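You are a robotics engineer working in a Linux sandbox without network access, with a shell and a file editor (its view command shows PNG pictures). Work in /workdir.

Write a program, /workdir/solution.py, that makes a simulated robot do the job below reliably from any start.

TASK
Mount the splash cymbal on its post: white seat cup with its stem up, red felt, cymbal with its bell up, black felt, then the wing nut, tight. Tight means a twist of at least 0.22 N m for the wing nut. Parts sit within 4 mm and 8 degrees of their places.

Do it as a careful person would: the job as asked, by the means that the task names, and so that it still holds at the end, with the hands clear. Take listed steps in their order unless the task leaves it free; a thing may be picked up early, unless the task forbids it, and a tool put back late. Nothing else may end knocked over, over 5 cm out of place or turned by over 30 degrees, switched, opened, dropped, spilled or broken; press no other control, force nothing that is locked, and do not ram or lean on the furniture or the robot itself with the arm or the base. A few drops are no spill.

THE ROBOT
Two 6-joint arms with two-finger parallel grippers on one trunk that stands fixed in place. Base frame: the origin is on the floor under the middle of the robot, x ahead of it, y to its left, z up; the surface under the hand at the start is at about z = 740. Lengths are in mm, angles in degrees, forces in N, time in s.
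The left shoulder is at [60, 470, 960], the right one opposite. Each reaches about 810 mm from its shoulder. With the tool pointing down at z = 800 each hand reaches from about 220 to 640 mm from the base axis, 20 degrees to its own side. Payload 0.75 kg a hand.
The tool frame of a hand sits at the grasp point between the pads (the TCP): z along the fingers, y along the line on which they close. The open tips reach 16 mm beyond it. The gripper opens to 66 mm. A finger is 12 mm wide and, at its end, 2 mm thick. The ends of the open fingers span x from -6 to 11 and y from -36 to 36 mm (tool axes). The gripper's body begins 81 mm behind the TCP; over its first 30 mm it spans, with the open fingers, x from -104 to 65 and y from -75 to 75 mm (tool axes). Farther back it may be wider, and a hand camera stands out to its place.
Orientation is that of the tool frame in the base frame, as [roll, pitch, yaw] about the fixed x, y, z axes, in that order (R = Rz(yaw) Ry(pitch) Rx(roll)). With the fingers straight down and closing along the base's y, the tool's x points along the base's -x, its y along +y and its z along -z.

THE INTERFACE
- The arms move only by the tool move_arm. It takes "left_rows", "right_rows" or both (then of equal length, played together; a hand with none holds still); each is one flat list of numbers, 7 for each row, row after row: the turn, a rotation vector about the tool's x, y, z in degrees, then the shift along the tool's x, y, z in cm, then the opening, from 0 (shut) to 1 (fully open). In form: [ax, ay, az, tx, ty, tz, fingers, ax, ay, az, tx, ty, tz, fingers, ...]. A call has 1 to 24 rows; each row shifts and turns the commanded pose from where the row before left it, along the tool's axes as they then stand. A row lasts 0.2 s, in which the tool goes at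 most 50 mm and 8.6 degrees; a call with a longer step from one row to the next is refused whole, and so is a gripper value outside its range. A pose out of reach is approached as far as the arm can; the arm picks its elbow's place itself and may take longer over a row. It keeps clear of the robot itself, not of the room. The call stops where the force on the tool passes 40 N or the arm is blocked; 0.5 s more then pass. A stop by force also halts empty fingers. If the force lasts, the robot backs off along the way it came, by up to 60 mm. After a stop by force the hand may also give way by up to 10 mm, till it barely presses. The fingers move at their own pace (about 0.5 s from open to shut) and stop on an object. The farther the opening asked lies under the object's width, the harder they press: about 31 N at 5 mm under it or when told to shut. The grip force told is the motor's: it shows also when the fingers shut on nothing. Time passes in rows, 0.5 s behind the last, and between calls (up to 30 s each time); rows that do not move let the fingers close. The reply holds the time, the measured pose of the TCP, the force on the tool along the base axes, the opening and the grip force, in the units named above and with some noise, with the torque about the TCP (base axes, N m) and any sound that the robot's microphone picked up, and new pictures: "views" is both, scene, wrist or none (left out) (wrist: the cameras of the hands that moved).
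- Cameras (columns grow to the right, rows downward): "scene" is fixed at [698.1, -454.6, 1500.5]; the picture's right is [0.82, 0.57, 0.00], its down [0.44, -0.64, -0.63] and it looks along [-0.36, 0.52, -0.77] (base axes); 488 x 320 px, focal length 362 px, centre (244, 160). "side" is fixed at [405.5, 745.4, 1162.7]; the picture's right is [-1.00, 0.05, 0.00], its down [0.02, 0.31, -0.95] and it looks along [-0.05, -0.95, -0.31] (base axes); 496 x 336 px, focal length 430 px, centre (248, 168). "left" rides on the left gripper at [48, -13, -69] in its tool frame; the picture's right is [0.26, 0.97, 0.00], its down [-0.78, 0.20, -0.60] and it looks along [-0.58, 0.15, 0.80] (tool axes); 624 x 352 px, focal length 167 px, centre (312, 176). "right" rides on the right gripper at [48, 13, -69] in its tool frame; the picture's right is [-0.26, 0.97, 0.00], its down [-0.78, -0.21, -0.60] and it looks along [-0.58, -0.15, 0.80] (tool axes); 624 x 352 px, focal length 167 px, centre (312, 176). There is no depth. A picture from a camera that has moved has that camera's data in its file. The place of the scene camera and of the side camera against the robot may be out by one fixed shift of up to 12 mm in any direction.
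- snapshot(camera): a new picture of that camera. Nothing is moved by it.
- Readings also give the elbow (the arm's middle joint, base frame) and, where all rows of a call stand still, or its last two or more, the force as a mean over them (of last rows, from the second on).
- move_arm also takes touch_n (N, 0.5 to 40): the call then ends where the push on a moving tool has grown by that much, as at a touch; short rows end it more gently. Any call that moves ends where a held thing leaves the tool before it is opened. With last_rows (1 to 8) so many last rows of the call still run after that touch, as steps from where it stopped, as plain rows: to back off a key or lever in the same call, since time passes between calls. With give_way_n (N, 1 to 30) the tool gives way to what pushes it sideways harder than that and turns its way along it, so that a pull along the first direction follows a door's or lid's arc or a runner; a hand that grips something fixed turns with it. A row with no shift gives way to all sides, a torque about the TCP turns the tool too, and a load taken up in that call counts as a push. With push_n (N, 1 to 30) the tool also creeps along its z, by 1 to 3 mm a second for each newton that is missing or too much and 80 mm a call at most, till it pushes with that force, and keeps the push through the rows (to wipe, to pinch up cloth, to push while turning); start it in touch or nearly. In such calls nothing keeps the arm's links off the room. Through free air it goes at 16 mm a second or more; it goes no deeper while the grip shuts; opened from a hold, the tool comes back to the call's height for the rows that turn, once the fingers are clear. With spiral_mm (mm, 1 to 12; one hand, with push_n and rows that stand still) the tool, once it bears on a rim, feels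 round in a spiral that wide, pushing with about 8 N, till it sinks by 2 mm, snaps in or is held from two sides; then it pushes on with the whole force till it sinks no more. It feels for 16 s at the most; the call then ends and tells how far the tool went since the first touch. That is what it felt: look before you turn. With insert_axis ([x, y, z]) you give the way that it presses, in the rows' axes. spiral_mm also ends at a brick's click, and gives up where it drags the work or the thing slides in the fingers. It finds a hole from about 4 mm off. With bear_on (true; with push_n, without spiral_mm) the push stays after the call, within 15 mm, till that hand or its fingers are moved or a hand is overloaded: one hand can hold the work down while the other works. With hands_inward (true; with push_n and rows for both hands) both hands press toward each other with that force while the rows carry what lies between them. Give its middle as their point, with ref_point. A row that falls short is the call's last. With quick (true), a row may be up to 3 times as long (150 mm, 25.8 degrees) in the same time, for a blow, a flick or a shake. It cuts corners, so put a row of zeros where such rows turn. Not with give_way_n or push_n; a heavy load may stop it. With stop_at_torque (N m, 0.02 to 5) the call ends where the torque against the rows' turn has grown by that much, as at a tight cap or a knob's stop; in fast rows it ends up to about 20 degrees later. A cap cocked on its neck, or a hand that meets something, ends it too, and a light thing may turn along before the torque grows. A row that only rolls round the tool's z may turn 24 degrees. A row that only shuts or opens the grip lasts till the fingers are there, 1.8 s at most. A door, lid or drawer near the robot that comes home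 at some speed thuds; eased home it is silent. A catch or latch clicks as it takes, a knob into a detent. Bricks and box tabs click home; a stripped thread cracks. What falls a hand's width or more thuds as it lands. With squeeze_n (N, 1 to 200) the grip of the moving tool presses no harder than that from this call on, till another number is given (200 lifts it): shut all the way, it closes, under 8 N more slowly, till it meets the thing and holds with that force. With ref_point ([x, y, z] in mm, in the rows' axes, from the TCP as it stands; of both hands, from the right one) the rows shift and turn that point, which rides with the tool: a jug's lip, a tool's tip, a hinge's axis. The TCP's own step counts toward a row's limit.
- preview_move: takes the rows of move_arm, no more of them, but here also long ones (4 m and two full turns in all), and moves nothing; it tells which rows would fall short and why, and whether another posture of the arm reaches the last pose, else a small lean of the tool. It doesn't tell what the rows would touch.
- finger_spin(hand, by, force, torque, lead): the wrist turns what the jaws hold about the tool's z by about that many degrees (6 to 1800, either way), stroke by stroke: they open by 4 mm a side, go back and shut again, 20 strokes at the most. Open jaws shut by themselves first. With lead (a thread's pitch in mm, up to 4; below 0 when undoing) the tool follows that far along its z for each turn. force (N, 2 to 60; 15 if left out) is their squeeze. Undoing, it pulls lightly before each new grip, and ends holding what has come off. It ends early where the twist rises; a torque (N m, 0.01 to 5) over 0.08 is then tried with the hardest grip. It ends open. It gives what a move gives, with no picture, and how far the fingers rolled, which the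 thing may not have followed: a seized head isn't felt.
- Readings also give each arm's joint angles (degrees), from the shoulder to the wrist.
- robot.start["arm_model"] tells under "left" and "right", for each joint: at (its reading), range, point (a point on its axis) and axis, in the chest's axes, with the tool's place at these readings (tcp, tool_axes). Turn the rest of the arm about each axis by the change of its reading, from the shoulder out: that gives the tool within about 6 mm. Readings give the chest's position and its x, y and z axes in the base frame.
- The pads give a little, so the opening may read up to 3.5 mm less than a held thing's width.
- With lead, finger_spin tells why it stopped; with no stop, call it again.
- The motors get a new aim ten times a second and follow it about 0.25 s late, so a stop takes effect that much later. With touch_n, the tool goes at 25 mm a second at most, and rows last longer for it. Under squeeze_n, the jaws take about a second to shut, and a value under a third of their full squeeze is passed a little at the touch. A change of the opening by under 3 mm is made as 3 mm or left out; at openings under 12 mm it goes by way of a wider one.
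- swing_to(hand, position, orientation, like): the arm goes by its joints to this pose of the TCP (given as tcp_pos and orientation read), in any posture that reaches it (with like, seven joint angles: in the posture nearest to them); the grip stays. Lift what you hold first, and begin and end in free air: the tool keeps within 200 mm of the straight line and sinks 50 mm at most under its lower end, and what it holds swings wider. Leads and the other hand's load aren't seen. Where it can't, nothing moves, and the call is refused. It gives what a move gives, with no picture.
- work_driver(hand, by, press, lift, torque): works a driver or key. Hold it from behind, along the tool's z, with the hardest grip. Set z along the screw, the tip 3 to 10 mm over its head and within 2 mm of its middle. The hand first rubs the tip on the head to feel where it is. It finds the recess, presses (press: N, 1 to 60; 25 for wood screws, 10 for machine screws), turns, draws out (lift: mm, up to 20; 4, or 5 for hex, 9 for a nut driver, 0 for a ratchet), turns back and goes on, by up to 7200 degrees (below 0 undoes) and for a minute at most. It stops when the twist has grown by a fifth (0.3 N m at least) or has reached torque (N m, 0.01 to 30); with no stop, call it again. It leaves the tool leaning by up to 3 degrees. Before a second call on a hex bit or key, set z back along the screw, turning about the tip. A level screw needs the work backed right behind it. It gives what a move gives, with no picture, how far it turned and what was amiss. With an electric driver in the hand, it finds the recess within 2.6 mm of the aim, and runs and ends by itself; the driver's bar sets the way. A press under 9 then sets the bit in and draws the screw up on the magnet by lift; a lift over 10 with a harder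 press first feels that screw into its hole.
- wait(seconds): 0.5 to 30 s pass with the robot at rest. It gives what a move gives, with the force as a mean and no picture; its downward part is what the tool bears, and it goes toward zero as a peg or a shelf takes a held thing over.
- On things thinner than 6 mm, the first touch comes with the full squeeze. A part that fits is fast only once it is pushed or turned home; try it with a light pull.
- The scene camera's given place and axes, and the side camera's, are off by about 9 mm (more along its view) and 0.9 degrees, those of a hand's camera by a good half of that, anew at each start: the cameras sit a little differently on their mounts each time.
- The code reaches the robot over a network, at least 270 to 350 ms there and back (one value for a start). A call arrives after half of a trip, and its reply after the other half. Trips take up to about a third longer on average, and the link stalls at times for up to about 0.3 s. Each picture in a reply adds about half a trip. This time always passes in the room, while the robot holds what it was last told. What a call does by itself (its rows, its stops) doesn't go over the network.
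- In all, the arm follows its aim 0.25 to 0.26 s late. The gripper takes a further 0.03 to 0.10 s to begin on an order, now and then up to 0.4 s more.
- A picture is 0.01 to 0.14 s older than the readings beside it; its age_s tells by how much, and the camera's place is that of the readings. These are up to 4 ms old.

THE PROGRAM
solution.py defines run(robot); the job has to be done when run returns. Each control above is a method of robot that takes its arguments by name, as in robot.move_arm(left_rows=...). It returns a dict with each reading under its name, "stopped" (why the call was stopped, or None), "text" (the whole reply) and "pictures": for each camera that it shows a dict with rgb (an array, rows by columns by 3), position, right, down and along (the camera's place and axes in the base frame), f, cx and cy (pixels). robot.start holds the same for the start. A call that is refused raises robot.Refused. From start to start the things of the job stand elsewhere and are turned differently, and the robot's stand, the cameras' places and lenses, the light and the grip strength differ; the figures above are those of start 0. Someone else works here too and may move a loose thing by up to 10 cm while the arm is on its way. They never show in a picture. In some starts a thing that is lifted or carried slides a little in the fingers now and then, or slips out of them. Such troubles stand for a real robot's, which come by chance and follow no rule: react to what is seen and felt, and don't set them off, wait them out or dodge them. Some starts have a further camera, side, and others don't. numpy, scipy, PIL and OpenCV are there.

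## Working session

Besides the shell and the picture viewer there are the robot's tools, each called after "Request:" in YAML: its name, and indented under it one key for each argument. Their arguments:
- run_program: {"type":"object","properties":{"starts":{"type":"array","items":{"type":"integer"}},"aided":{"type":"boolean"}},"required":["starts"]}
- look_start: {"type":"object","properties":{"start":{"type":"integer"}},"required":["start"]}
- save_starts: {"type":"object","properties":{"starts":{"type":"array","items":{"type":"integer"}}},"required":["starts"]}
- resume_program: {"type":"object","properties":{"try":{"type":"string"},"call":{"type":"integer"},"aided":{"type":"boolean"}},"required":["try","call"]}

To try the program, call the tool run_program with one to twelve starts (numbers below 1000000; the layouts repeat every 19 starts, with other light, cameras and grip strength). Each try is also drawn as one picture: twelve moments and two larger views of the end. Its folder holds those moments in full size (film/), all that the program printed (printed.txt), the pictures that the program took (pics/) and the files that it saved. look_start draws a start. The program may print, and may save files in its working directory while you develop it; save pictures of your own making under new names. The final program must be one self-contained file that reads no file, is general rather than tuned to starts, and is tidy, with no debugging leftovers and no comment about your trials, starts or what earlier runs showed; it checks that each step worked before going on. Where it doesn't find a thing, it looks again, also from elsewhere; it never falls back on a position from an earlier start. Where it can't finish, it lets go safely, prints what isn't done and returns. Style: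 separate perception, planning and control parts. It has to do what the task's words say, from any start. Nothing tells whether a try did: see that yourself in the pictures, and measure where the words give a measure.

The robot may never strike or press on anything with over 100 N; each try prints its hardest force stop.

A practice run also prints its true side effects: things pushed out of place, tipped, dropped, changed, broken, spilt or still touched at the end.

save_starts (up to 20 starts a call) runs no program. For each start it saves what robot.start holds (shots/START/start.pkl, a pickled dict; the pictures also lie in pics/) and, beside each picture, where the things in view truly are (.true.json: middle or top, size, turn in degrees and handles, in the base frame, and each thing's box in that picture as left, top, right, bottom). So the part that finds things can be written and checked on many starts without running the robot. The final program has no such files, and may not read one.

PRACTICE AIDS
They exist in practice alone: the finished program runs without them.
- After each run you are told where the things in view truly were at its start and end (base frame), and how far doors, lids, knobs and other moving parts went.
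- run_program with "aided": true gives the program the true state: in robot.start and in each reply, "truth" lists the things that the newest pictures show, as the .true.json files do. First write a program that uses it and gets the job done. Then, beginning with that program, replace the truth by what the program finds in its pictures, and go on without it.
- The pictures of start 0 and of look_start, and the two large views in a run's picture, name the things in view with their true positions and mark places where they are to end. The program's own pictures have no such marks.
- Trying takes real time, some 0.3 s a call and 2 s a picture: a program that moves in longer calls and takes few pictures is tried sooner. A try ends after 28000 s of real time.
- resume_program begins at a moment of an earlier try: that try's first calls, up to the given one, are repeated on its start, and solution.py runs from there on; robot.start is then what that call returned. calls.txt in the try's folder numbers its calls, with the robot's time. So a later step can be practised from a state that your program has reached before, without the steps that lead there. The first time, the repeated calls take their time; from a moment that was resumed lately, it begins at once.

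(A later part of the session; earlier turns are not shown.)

View /workdir/v/a.png

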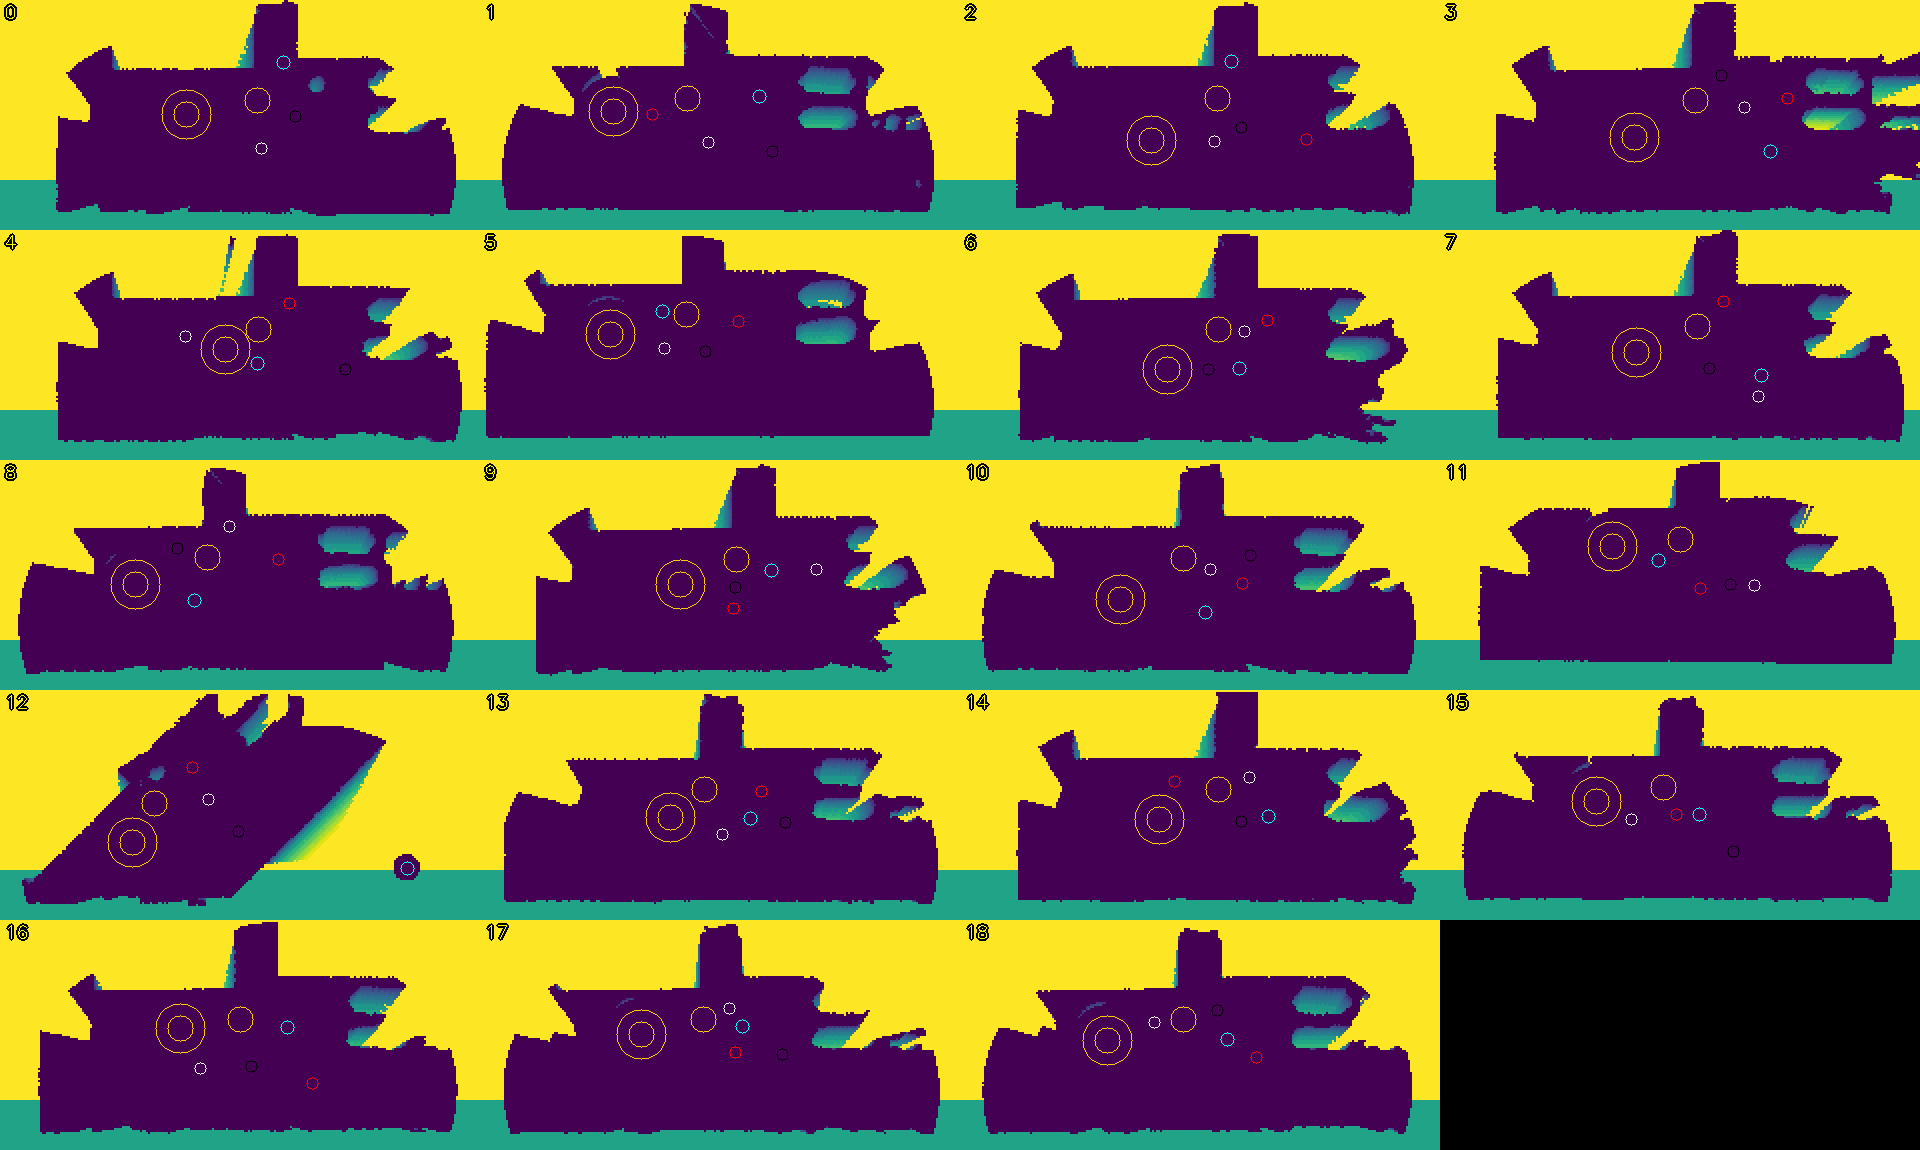

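```bash
cd /workdir; ls; wc -l src/* dev/*; cat mk.sh; cat src/a_geometry.py
```

```text
d.sh
dev
mk.sh
pics
postpos.py
posts.json
runs
shots
solution.py
src
src_old
start0
survey.py
v
   196 src/a_geometry.py
   121 src/b1_shapes.py
   286 src/b2_pictures.py
   240 src/b3_world.py
   320 src/c_planning.py
   125 src/d_control.py
    80 dev/cal1.py
    44 dev/cal2.py
    47 dev/cal3.py
    13 dev/cov.py
    20 dev/e1.py
    38 dev/e10.py
    15 dev/e11.py
    49 dev/e12.py
    51 dev/e13.py
    19 dev/e14.py
    15 dev/e15.py
    28 dev/e2.py
    15 dev/e3.py
    26 dev/e4.py
    35 dev/e5.py
    35 dev/e6.py
    42 dev/e7.py
    19 dev/e8.py
    26 dev/e9.py
    66 dev/fing.py
    46 dev/fit.py
    20 dev/fr.py
    16 dev/fr2.py
    62 dev/harness.py
    14 dev/ld.py
    69 dev/lib.py
    17 dev/m1.py
    12 dev/m2.py
    27 dev/m3.py
    11 dev/maps.py
    25 dev/off.py
   115 dev/prim.py
    18 dev/pv.py
    33 dev/t1.py
    22 dev/t2.py
    16 dev/t3.py
    21 dev/t4.py
    26 dev/t5.py
    18 dev/t6.py
    20 dev/t7.py
    17 dev/view.py
  2596 total
#!/bin/bash
# usage: mk.sh experiment-file
cd /workdir; cat src/[a-d]*.py dev/harness.py "$@" > solution.py; python -m py_compile solution.py && rm -rf __pycache__
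"""Mount a splash cymbal on its post: seat cup, red felt, cymbal, black felt, wing nut.

Parts of this file, in order: geometry, perception, planning, control, the job.
Lengths are in mm and angles in degrees; a pose is a 4 x 4 matrix.
"""
from collections import namedtuple
from copy import copy
from dataclasses import dataclass
from functools import cached_property
from itertools import product

import cv2
import numpy as np
from scipy.ndimage import distance_transform_edt
from scipy.spatial import ConvexHull
from scipy.spatial.transform import Rotation

# ======================================================================================
# Geometry
# ======================================================================================

X, Y, Z = np.eye(3)
SIDES = ("left", "right")
TABLE = 740.0
FULL_OPENING = 66.0


def norm(v):
    return np.linalg.norm(v, axis=-1)


def unit(v):
    v = np.asarray(v, float)
    return v / (norm(v)[..., None] + 1e-12)


def wrap(angle, period=360.0):
    return (angle + period / 2) % period - period / 2


def rot(vector):
    return cv2.Rodrigues(np.radians(np.asarray(vector, float)))[0]


def rotvec(R):
    return Rotation.from_matrix(R).as_rotvec(degrees=True)


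def pose(R=np.eye(3), p=(0, 0, 0)):
    T = np.eye(4)
    T[:3, :3], T[:3, 3] = R, p
    return T


def shift(p):
    return pose(p=p)


def inv(T):
    return pose(T[:3, :3].T, -T[:3, :3].T @ T[:3, 3])


def apply(T, points):
    return np.asarray(points, float) @ T[:3, :3].T + T[:3, 3]


def turn(vector):
    return pose(rot(vector))


def turn_about(point, vector):
    R = rot(vector)
    return pose(R, point - R @ point)


def nudge(T, step):
    """T turned about its own origin by step[:3] and shifted by step[3:], in the outer axes."""
    return pose(rot(step[:3]) @ T[:3, :3], T[:3, 3] + step[3:])


def gap(T, goal):
    """The step that nudges T to goal."""
    return np.r_[rotvec(goal[:3, :3] @ T[:3, :3].T), goal[:3, 3] - T[:3, 3]]


def between(start, goal, shares):
    """Poses on the straight way from start to goal."""
    step = gap(start, goal)
    return np.array([nudge(start, step * share) for share in shares])


def heading_of(v):
    return np.degrees(np.arctan2(v[1], v[0]))


def direction(heading):
    return rot(Z * heading) @ X


def angle_between(a, b):
    return np.degrees(np.arccos(np.clip(unit(a) @ unit(b), -1, 1)))


def grid(reach, step, axes):
    """Shifts along the given axes, up to reach either way."""
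    steps = np.arange(-np.ceil(reach / step), np.ceil(reach / step) + 1) * step
    return np.stack(np.meshgrid(*[steps] * len(axes)), -1).reshape(-1, len(axes)) @ np.array(axes)


def ring(radius, z=0.0, count=48):
    angles = np.arange(count) * 2 * np.pi / count
    return np.c_[radius * np.cos(angles), radius * np.sin(angles), np.full(count, float(z))]


def along_loop(corners, spacing):
    """Evenly spaced points round a closed polygon, and its direction at each."""
    sides = np.roll(corners, -1, 0) - corners
    ends = np.cumsum(norm(sides))
    count = max(8, int(ends[-1] / spacing))
    at = (np.arange(count) + 0.5) * ends[-1] / count
    side = np.searchsorted(ends, at)
    tangents = unit(sides[side])
    return corners[side] + sides[side] - (ends[side] - at)[:, None] * tangents, tangents


def hand_axes(heading, tilt=0.0, roll=0.0):
    """Fingers down, then raised by tilt toward heading, then rolled about themselves."""
    return rot(Z * heading) @ rot(-Y * tilt) @ np.diag([-1.0, 1.0, -1.0]) @ rot(Z * roll)


def hand_at(point, R, on_tool):
    """The hand's pose with axes R that brings a point of the tool to the given point."""
    return pose(R, point - R @ on_tool)


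class Kinematics:
    """One arm: waist, shoulder, elbow and a spherical wrist, as the robot's model gives them."""

    JOINTS = [0, 1, 3, 4, 5, 6]

    def __init__(self, model, chest):
        pick = lambda key: np.array(model[key], float)[self.JOINTS]
        self.at, self.range = pick("at"), pick("range")
        self.points, self.axes = pick("point") + chest, unit(pick("axis"))
        R = Rotation.from_matrix(np.transpose(model["tool_axes"])).as_matrix()
        self.tool = pose(R, np.add(model["tcp"], chest))
        self.shoulder, elbow, wrist = self.points[[1, 2, 4]]
        self.upper, self.fore = norm(elbow - self.shoulder), norm(wrist - elbow)
        self.wrist_in_tool = apply(inv(self.tool), wrist)
        pitch = np.cross(Z, wrist - self.shoulder)
        self.signs = np.sign((self.axes * [Z, pitch, pitch, wrist - elbow, pitch, R[:, 2]]).sum(1))
        self.zero = self.at - self.signs * self._angles(self.tool, np.sign(self.at[4]))

    def chain(self, q):
        """The tool's pose, and a point and the direction of each joint's axis."""
        T, points, axes = np.eye(4), [], []
        for point, axis, angle in zip(self.points, self.axes, q - self.at):
            points.append(apply(T, point))
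            axes.append(T[:3, :3] @ axis)
            T = T @ turn_about(point, axis * angle)
        return T @ self.tool, np.array(points), np.array(axes)

    def forward(self, q):
        return self.chain(q)[0]

    def _wrist(self, T):
        return T[..., :3, :3] @ self.wrist_in_tool + T[..., :3, 3] - self.shoulder

    def slack(self, T):
        """How much farther the wrist could go from the shoulder."""
        return self.upper + self.fore - norm(self._wrist(T))

    def _angles(self, T, bend):
        w = self._wrist(T)
        a, b, d = self.upper, self.fore, np.minimum(norm(w), self.upper + self.fore)
        heading, rise = np.arctan2(w[..., 1], w[..., 0]), np.arctan2(w[..., 2], norm(w[..., :2]))
        upper = rise + np.arccos(np.clip((a * a + d * d - b * b) / (2 * a * d), -1, 1))
        fore = rise - np.arccos(np.clip((b * b + d * d - a * a) / (2 * b * d), -1, 1))
        along = np.stack([np.cos(heading) * np.cos(fore), np.sin(heading) * np.cos(fore), np.sin(fore)], -1)
        across = unit(np.cross(Z, w))
        M = np.stack([along, across, np.cross(along, across)], -2) @ T[..., :3, :3]
        roll = np.arctan2(bend * M[..., 1, 2], -bend * M[..., 2, 2])
        pitch = bend * np.arccos(np.clip(M[..., 0, 2], -1, 1))
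        spin = np.arctan2(bend * M[..., 0, 1], -bend * M[..., 0, 0])
        return np.degrees(np.stack([heading, -upper, upper - fore, roll, pitch, spin], -1))

    def postures(self, T):
        """The joint angles for poses T with the wrist bent either way; they may exceed the joints' range."""
        return wrap(self.zero + self.signs * np.stack([self._angles(T, 1), self._angles(T, -1)]))

    def inverse(self, T, near):
        return min(near + wrap(self.postures(T) - near), key=lambda q: abs(q - near).sum())

    def leeway(self, q):
        """How far the joints are from their ends."""
        return np.minimum(q - self.range[:, 0], self.range[:, 1] - q).min(-1)
```

```bash
cd /workdir; cat src/b1_shapes.py; cat src/b2_pictures.py
```

```text
# ======================================================================================
# Perception: the shapes of the things
# ======================================================================================

POST, REST = "post", "cymbal rest"
PARTS = CUP, RED, CYMBAL, BLACK, NUT = "seat cup", "red felt", "cymbal", "black felt", "wing nut"
FELTS = (RED, BLACK)
FELT_WIDTH = 37.4
ROD_TOP = 118.0
# Heights of the undersides over the table: of the cymbal on its rest, and of the parts on the post.
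ON_REST = 44.0
SEATS = {CUP: 70.0, RED: 77.6, CYMBAL: 71.8, BLACK: 92.0, NUT: 103.5}


class Shape:
    """A thing of convex pieces, with its origin in the middle of its underside and z along its hole.

    The outlines of the pieces and the closed lines show as edges; plain pieces only hide things.
    cue names the colour that sets the thing off from the table; without one, edges alone count.
    """

    def __init__(self, cue, pieces, lines=(), plain=()):
        self.cue, self.pieces, self.lines = cue, pieces, list(lines)
        self.solids = [np.unique(ConvexHull(piece).equations.round(3), axis=0) for piece in (*pieces, *plain)]
        self.columns = [(norm(piece[:, :2]).max(), piece[:, 2].max()) for piece in (*pieces, *plain)]
        self.corners = np.vstack([*pieces, *plain])
        self.radius, self.height = np.max(self.columns, axis=0)
        self.middle = Z * np.vstack(pieces)[:, 2].max() / 2

    def blocks(self, starts, ends):
        """Which of the straight ways from starts to ends pass through the thing."""
        blocked = np.zeros(len(starts), bool)
        for planes in self.solids:
            a, b = (points @ planes[:, :3].T + planes[:, 3] + 0.15 for points in (starts, ends))
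            cut = a / np.where(a == b, 1e-9, a - b)
            enter = np.where(a > 0, np.where(b < 0, cut, 2), 0).max(1)
            blocked |= enter < np.where((a <= 0) & (b > 0), cut, 1).min(1)
        return blocked

    def contains(self, points):
        return np.any([(points @ planes[:, :3].T + planes[:, 3] < 0.4).all(1) for planes in self.solids], axis=0)

    def outline(self, eye, up):
        """The edge points seen from the eye, their tangents, and which of them bound the thing.

        Chrome mirrors the table in its sides, so only the edges of its upper faces count.
        """
        sight = unit(self.middle - eye)
        right = unit(np.cross(sight, Z + 0.01 * X))
        loops = []
        for piece in self.pieces:
            seen = (piece - eye) @ np.c_[right, np.cross(sight, right), sight]
            flat = (500 * seen[:, :2] / np.maximum(seen[:, 2:], 1)).astype(np.float32)
            loops.append(piece[cv2.convexHull(flat, clockwise=True, returnPoints=False)[:, 0]])
        edges = [along_loop(loop, 1.6 + self.radius / 40) for loop in loops + self.lines]
        points, tangents = (np.vstack(part) for part in zip(*edges))
        outer = np.arange(len(points)) < sum(len(edge[0]) for edge in edges[:len(loops)])
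        visible = ~self.blocks(points, eye[None])
        if self.cue == "chrome":
            visible &= ~self.contains(points + 3 * up)
        bounding = outer & ~self.blocks(points, 2 * points - eye)
        return points[visible], tangents[visible], bounding[visible]

    def resting(self, tip):
        """The thing's pose when it is tipped about x and lies with its middle over the origin."""
        R = rot(X * tip)
        return pose(R, np.r_[-(R @ self.middle)[:2], -(self.corners @ R[2]).min()])


def lathe(*profile):
    return np.vstack([ring(radius, z, 120 if radius > 35 else 48) for radius, z in profile])


def cylinder(radius, foot, top):
    return lathe((radius, foot), (radius, top))


def felt_shape(cue, width=FELT_WIDTH):
    """A felt, pressed to an oval of this width along y."""
    squash = np.array([1, width / FELT_WIDTH, 1])
    return Shape(cue, [cylinder(FELT_WIDTH / 2, 0, 12) * squash], [ring(6.8, z) * squash for z in (0, 12)])


def nut_shape(cue):
    wing = np.array([(10.3, 0, 3), (20, 0, 8.5), (23.5, 0, 20), (22, 0, 24.5), (17, 0, 25), (14.5, 0, 24), (10, 0, 14)])
    faces = [[wing * [side, 1, 1] + Y * y for y in (-2.5, 2.5)] for side in (1, -1)]
    return Shape(cue, [cylinder(10.5, 0, 14), *map(np.vstack, faces)],
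                 [*faces[0], *faces[1], *(ring(radius, z) for radius in (4, 10.5) for z in (0, 14))])


SHAPES = {
    POST: Shape("dark", [cylinder(41.9, 0, 4.7)],
                plain=[cylinder(15, 4.7, 21), cylinder(12.5, 21, 69.9), cylinder(4.2, 70, ROD_TOP)]),
    REST: Shape(None, [cylinder(40, 0, 15)], plain=[cylinder(17, 15, 62), cylinder(5, 62, 70)]),
    CUP: Shape("white", [cylinder(20, 0, 7.4), lathe((5.8, 7.4), (5.8, 30.5), (4.8, 32))], [ring(4.1, 32)]),
    RED: felt_shape("red"),
    BLACK: felt_shape("dark"),
    CYMBAL: Shape("gold", [lathe((76, 0), (76, 1), (32, 9.5)), lathe((32, 9.5), (25, 17.5), (20, 19.5))],
                  [ring(6.7, 19.5)]),
    NUT: nut_shape("chrome"),
}
NUT_FROM_NEAR = nut_shape(None)
# The angle by which a part is tipped when it lies on its side.
TIPPED = {CUP: 121, RED: 90, BLACK: 90, NUT: 90}


def upright(T):
    return T[2, 2] > 0.9


def attitudes(name, fallen):
    """The poses in which a thing may rest with its middle over the table's origin."""
    shape = SHAPES[name]
    turned = lambda tip, angles: [pose(rot(Z * angle), Z * TABLE) @ shape.resting(tip) for angle in angles]
    if name == NUT:
        return turned(90, range(0, 360, 10)) + turned(0, range(0, 180, 10))
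    if name == CYMBAL:
        return [shift(Z * (TABLE + height)) for height in (ON_REST, 0)[:1 + fallen]]
    return turned(0, [0]) + (turned(TIPPED[name], range(0, 360, 12)) if fallen and name != POST else [])


# ======================================================================================
# Perception: pictures, and finding shapes in them
# ======================================================================================

def sample(image, pixels, method=cv2.INTER_LINEAR):
    rows = pixels.reshape(-1, pixels.shape[-2], 2).astype(np.float32)
    values = [cv2.remap(image, part, None, method, borderMode=cv2.BORDER_REPLICATE)
              for part in np.array_split(rows, 1 + len(rows) // 30000)]
    return np.concatenate(values).reshape(pixels.shape[:-1] + image.shape[2:])


Outline = namedtuple("Outline", "points tangents bounding share")
Match = namedtuple("Match", "score pose")


class Picture:
    """One camera's picture; pose is where the camera is believed to have been."""

    def __init__(self, data):
        self.rgb = data["rgb"].astype(np.float32)
        self.f = data["f"]
        self.centre = np.array([data["cx"], data["cy"]]) - 0.5
        self.size = np.array(self.rgb.shape[1::-1])
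        R = Rotation.from_matrix(np.c_[data["right"], data["down"], data["along"]]).as_matrix()
        self.pose = pose(R, data["position"])
        self.free = np.ones(self.rgb.shape[:2], np.uint8)
        self.smooth = cv2.GaussianBlur(self.rgb, (0, 0), 0.8)
        r, g, b = np.moveaxis(np.log(self.smooth + 10), 2, 0)
        glare = np.clip((self.smooth.min(2) - 190) / 40, 0, 1)
        vivid = cv2.dilate(np.maximum(r - b - 0.75, 0), np.ones((3, 3)))
        self.cues = {"red": r - g, "dark": -r, "white": 2.5 * r - g - 7 * vivid, "gold": 2.2 * r - g - 0.6 * b,
                     "chrome": 4 * (r - g) + 0.6 * glare - 12 * vivid}

    @cached_property
    def grain(self):
        """Cosine and sine of twice the angle of the edges' normals, fading where there is no edge."""
        dx, dy = (cv2.Sobel(np.sqrt(self.smooth), -1, *order, scale=1 / 8) for order in ((1, 0), (0, 1)))
        xx, yy, xy = (dx * dx).sum(2), (dy * dy).sum(2), (dx * dy).sum(2)
        return np.dstack([xx - yy, 2 * xy]) / (xx + yy + 0.08)[..., None]

    def project(self, points, camera=None):
        local = apply(inv(self.pose if camera is None else camera), points)
        return self.centre + self.f * local[..., :2] / np.maximum(local[..., 2:], 1e-3)

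    def pixel_size(self, points):
        """How many mm a pixel covers at the points."""
        return np.maximum(apply(inv(self.pose), points)[..., 2], 30) / self.f

    def shows(self, pixels, border=3):
        inside = ((pixels >= border) & (pixels < self.size - 1 - border)).all(-1)
        u, v = np.moveaxis(np.clip(np.round(pixels), 0, self.size - 1).astype(int), -1, 0)
        return inside & (self.free[v, u] > 0)

    def cover(self, points, margin=2):
        """Mark the convex hull of the points as hiding what lies behind it."""
        hull = cv2.convexHull(np.clip(self.project(points), -5000, 5000).round().astype(np.int32))
        cv2.fillConvexPoly(self.free, hull, 0)
        cv2.polylines(self.free, [hull], True, 0, 2 * margin + 1)

    def unhidden(self, points, others):
        """Which points are in view, behind neither the hand nor one of the others (shape, pose)."""
        eye, keep = self.pose[:3, 3], self.shows(self.project(points))
        for shape, T in others:
            near = keep & (norm(np.cross(unit(points - eye), T[:3, 3] - eye)) < norm(shape.corners).max())
            if near.any():
                keep[near] = ~shape.blocks(apply(inv(T), points[near]), apply(inv(T), eye[None]))
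        return keep

    def outline(self, shape, T, others=()):
        """The edges of a thing at pose T that are in view, and their share of all that face the camera."""
        points, tangents, bounding = shape.outline(apply(inv(T), self.pose[:3, 3]), T[2, :3])
        points, tangents = apply(T, points), tangents @ T[:3, :3].T
        keep = self.unhidden(points, others)
        return Outline(points[keep], tangents[keep], bounding[keep], keep.mean() if len(keep) else 0.0)

    def normals(self, points, tangents):
        """The pixels of points on an edge, and the edge's outward normals there."""
        pixels = self.project(points)
        along = unit(self.project(points + 0.05 * tangents) - pixels)
        return pixels, np.c_[-along[:, 1], along[:, 0]]

    def trace(self, pixels, normals, reach):
        """The strongest edge near each pixel along its normal: where it is, and whether there is one."""
        steps = np.arange(-reach - 1, reach + 1.01, 0.25)
        line = pixels[:, None] + steps[:, None] * normals[:, None]
        across = np.c_[-normals[:, 1], normals[:, 0]][:, None]
        colours = sum(sample(self.rgb, line + k * across, cv2.INTER_CUBIC) for k in (-0.7, 0, 0.7)) / 3
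        slope, steps = norm(colours[:, 6:] - colours[:, :-6]), steps[4:-4]
        before, middle, after = slope[:, :-2], slope[:, 1:-1], slope[:, 2:]
        peaks = (middle >= before) & (middle > after)
        best = np.arange(len(pixels)), np.argmax(peaks * middle * np.exp(-0.5 * (steps / reach) ** 2), 1)
        bend = np.minimum(before[best] - 2 * middle[best] + after[best], -1e-6)
        offset = steps[best[1]] + np.clip(0.125 * (before[best] - after[best]) / bend, -0.2, 0.2)
        return pixels + offset[:, None] * normals, peaks.any(1) & (middle[best] > 14)

    def contrast(self, cue, pixels, normals, width=2.0):
        """By how much the cue is stronger inside an outline than outside, from -1 to 1."""
        image = self.cues[cue]
        step = sample(image, pixels - width * normals) - sample(image, pixels + width * normals)
        return np.clip(step / 0.4, -1, 1)

    def likeness(self, cue, outline, shifts):
        """How well the outline, moved by each of the shifts, agrees with the edges and colours; 1 at best."""
        points, tangents, bounding, _ = outline
        normals = self.normals(points, tangents)[1]
        pixels = self.project(points + shifts[:, None])
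        shown = self.shows(pixels)
        doubled = np.c_[normals[:, 0] ** 2 - normals[:, 1] ** 2, 2 * normals[:, 0] * normals[:, 1]]
        edges = ((sample(self.grain, pixels) * doubled).sum(2) * shown).mean(1)
        if cue is None or not bounding.any():
            return edges
        colours = self.contrast(cue, pixels[:, bounding], normals[bounding]) * shown[:, bounding]
        return (edges + colours.mean(1)) / 2


def best_of(matches):
    return max(filter(None, matches), key=lambda match: match.score, default=None)


def best_match(picture, shape, poses, shifts, others=()):
    """The best match among all poses and shifts; None if too little is in view."""
    matches = []
    for T in poses:
        outline = picture.outline(shape, T, others)
        if len(outline.points) >= 24 and outline.share > 0.3:
            scores = picture.likeness(shape.cue, outline, shifts) * np.sqrt(outline.share)
            matches.append(Match(scores.max(), shift(shifts[np.argmax(scores)]) @ T))
    return best_of(matches)


def robust_step(residual, jacobian, scale, sigma, information, error):
    """One Gauss-Newton step against outliers; error is the estimate's distance from its prior."""
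    weight = 1 / (1 + (residual / scale) ** 2) / sigma ** 2
    hessian = information + jacobian.T @ (jacobian * weight[:, None])
    return -np.linalg.solve(hessian, jacobian.T @ (weight * residual) + information @ error), hessian


def fit_pose(picture, outline, start, prior, spread, axes=np.eye(3), reaches=(3, 2, 1.5, 1.5)):
    """Refine a rigid thing's pose so that its edges lie on the picture's.

    outline(T) gives edge points and tangents; spread is the prior's, in turns about and shifts along
    the given axes. Returns the pose and the share of the outline that has an edge on it.
    """
    frame = np.kron(np.eye(2), axes)
    information = frame @ np.diag(np.power(spread, -2.0)) @ frame.T
    T, share = start, 0.0
    for reach in reaches:
        points, tangents = outline(T)[:2]
        if len(points) < 8:
            return T, 0.0
        pixels, normals = picture.normals(points, tangents)
        found, good = picture.trace(pixels, normals, reach)
        local = apply(inv(T), points)
        miss = lambda P: ((picture.project(apply(P, local)) - found) * normals).sum(1) * good
        for _ in range(3):
            residual = miss(T)
            jacobian = np.transpose([miss(nudge(T, 0.01 * step)) - residual for step in np.eye(6)]) / 0.01
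            T = nudge(T, robust_step(residual, jacobian, reach / 4, 0.5, information, gap(prior, T))[0])
        share = np.mean(good & (abs(miss(T)) < 0.6))
    return T, share


def refine(picture, shape, T, spread, others, axes=np.eye(3)):
    T = fit_pose(picture, lambda P: picture.outline(shape, P, others), T, T, spread, axes)[0]
    return best_match(picture, shape, [T], np.zeros((1, 3)), others)


def likely_spots(picture, name, places, others, count):
    """Those of the places (x, y) at which a blob of the thing's size and colour stands out most."""
    shape = SHAPES[name]
    middles = np.c_[places, np.full(len(places), TABLE + shape.middle[2] * 0.7 + ON_REST * (name == CYMBAL))]
    inner = np.vstack([ring(shape.radius * k, 0, 8) for k in (0.45, 0.75)])
    pixels = picture.project(middles[:, None] + np.vstack([inner, ring(shape.radius * 1.15 + 9, 0, 12)]))
    values = sample(picture.cues[shape.cue], pixels)
    around = np.sort(values[:, len(inner):], axis=1)[:, 8:9]
    scores = np.tanh((values[:, :len(inner)] - around) / 0.4).mean(1) * (picture.shows(pixels).mean(1) > 0.7)
    scores *= 1 - norm(sample(picture.grain, pixels[:, len(inner):])).mean(1)
    likely = (scores > 0.08) & (picture.pixel_size(middles) < 2.2 + shape.radius / 60)
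    for other, T in others:
        likely &= norm(places - apply(T, other.middle)[:2]) > (other.radius + 14) * (T[2, 3] < TABLE + 20)
    likely[likely] = picture.unhidden(middles[likely], others)
    spots = []
    while len(spots) < count and likely.any():
        spots.append(places[np.argmax(scores * likely)])
        likely &= norm(places - spots[-1]) > shape.radius + 10
    return spots


def rest_match(picture, name, poses, reach, others):
    """The likeness and pose of a thing that rests within reach of one of the poses; None if out of view."""
    step = picture.pixel_size(poses[0][:3, 3])
    shape = NUT_FROM_NEAR if name == NUT and upright(poses[0]) and step < 0.8 else SHAPES[name]
    match = best_match(picture, shape, poses, grid(reach, max(step, reach / 9), (X, Y)), others)
    spin = 8 if name == NUT or not upright(poses[0]) else 0.01
    return match and refine(picture, shape, match.pose, [0.01, 0.01, spin, 5, 5, 0.01], others)


def search(picture, name, places, others, fallen):
    """The likeness and pose of what looks most like the thing at the places (x, y); None if nothing does."""
    matches = [rest_match(picture, name, [shift([*spot, 0]) @ T for T in attitudes(name, fallen)], 12, others)
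               for spot in likely_spots(picture, name, places, others, 3)]
    return best_of(match for match in matches if match and picture.outline(SHAPES[name], match.pose, others).share > 0.85)


def bare_table(picture, things):
    """The mask of the smooth, evenly tinted area that surrounds the things (shape, pose)."""
    seeds = np.vstack([ring(shape.radius + k, TABLE, 12) + np.r_[T[:2, 3], 0] for shape, T in things for k in (15, 40)])
    u, v = picture.project(seeds[picture.unhidden(seeds, things)]).round().astype(int).T
    if len(u) < 10:
        return np.zeros_like(picture.free)
    logs = np.log(cv2.GaussianBlur(picture.rgb, (0, 0), 1.3) + 10)
    hue = logs[..., ::2] - logs[..., 1:2]
    slope = np.hypot(*(cv2.Sobel(logs[..., 1], -1, *order, scale=1 / 8) for order in ((1, 0), (0, 1))))
    plain = (norm(hue - np.median(hue[v, u], axis=0)) < 0.09) & (slope < 0.03) & (picture.free > 0)
    labels = cv2.connectedComponents(cv2.erode(plain.astype(np.uint8), np.ones((3, 3))), connectivity=4)[1]
    votes = np.bincount(labels[v, u], minlength=labels.max() + 1)
    votes[0] = 0
    return cv2.dilate((votes >= 5)[labels].astype(np.uint8), np.ones((5, 5))) & picture.free


# ======================================================================================
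# Perception: the fingers
# ======================================================================================

# Corners of one finger in the tool frame, with y measured from its pad.
FINGER_EDGES = [((8.0, 0.1, 16.1), (-1.65, 0.0, 16.0), np.linspace(0.2, 0.8, 6)),
                ((-1.65, 0.0, 16.0), (-18.1, 4.55, -30.0), np.linspace(0.08, 1, 20)),
                ((13.0, 12.35, -8.0), (8.0, 1.95, 16.1), np.linspace(0, 0.92, 20))]
FINGER_HULLS = [[(8, 0, 16), (8, 2, 16), (-1.7, 0, 16), (-1.7, 2, 16), (-28, 7, -58), (20, 7, -45),
                 (16, 19, -23), (-25, 40, -50)],
                [(21, 6, -30), (21, 41, -42), (19, 30, -30), (27, 6, -50), (27, 42, -50), (-28, 7, -60), (-28, 42, -60),
                 (24, 6, -70), (24, 42, -70)]]


def both_fingers(points, opening):
    points = np.add(points, Y * opening / 2)
    return points, points * [1, -1, 1]


def finger_outline(opening):
    points = np.vstack([np.add(a, np.outer(t, np.subtract(b, a))) for a, b, t in FINGER_EDGES])
    tangents = np.vstack([np.tile(unit(np.subtract(b, a)), (len(t), 1)) for a, b, t in FINGER_EDGES])
    return np.vstack(both_fingers(points, opening)), np.vstack([tangents, tangents * [-1, 1, -1]])


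def find_fingers(picture, tool, opening):
    """The pose of the fingers that the picture shows near the pose read, and how well it fits."""
    points, tangents = finger_outline(opening)
    outline = lambda T: (apply(T, points), tangents @ T[:3, :3].T)
    normals = picture.normals(*outline(tool))[1]
    shifts = grid(15, 1.5, (X, Y, Z))
    pixels = picture.project(outline(tool)[0] + shifts[:, None])
    best = shifts[np.argmax(picture.contrast("dark", pixels, normals).mean(1))]
    return fit_pose(picture, outline, shift(best) @ tool, tool, [0.4] * 3 + [5] * 3, reaches=(4, 3, 2, 1.5))


def finger_shape(opening):
    return Shape(None, [finger for hull in FINGER_HULLS for finger in both_fingers(hull, opening)])


def cover_fingers(picture, tool, opening):
    for finger in finger_shape(opening).pieces:
        picture.cover(apply(tool, finger))


class View(Picture):
    """A picture from a hand's camera, with that arm's readings and its fingers masked."""

    def __init__(self, data, side, read, q, opening, mount):
        super().__init__(data)
        self.side, self.read, self.q, self.opening, self.mount = side, read, q, opening, mount
        self.fingers = finger_shape(opening + 1)
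        for finger in self.fingers.pieces:
            self.cover(apply(self.tool, finger))

    @property
    def tool(self):
        return self.pose @ inv(self.mount)

    def close_up(self):
        """The picture without masks, and the fingers as a thing that hides only what is behind them."""
        bare = copy(self)
        bare.free = np.ones_like(self.free)
        return bare, [(self.fingers, self.tool)]
```

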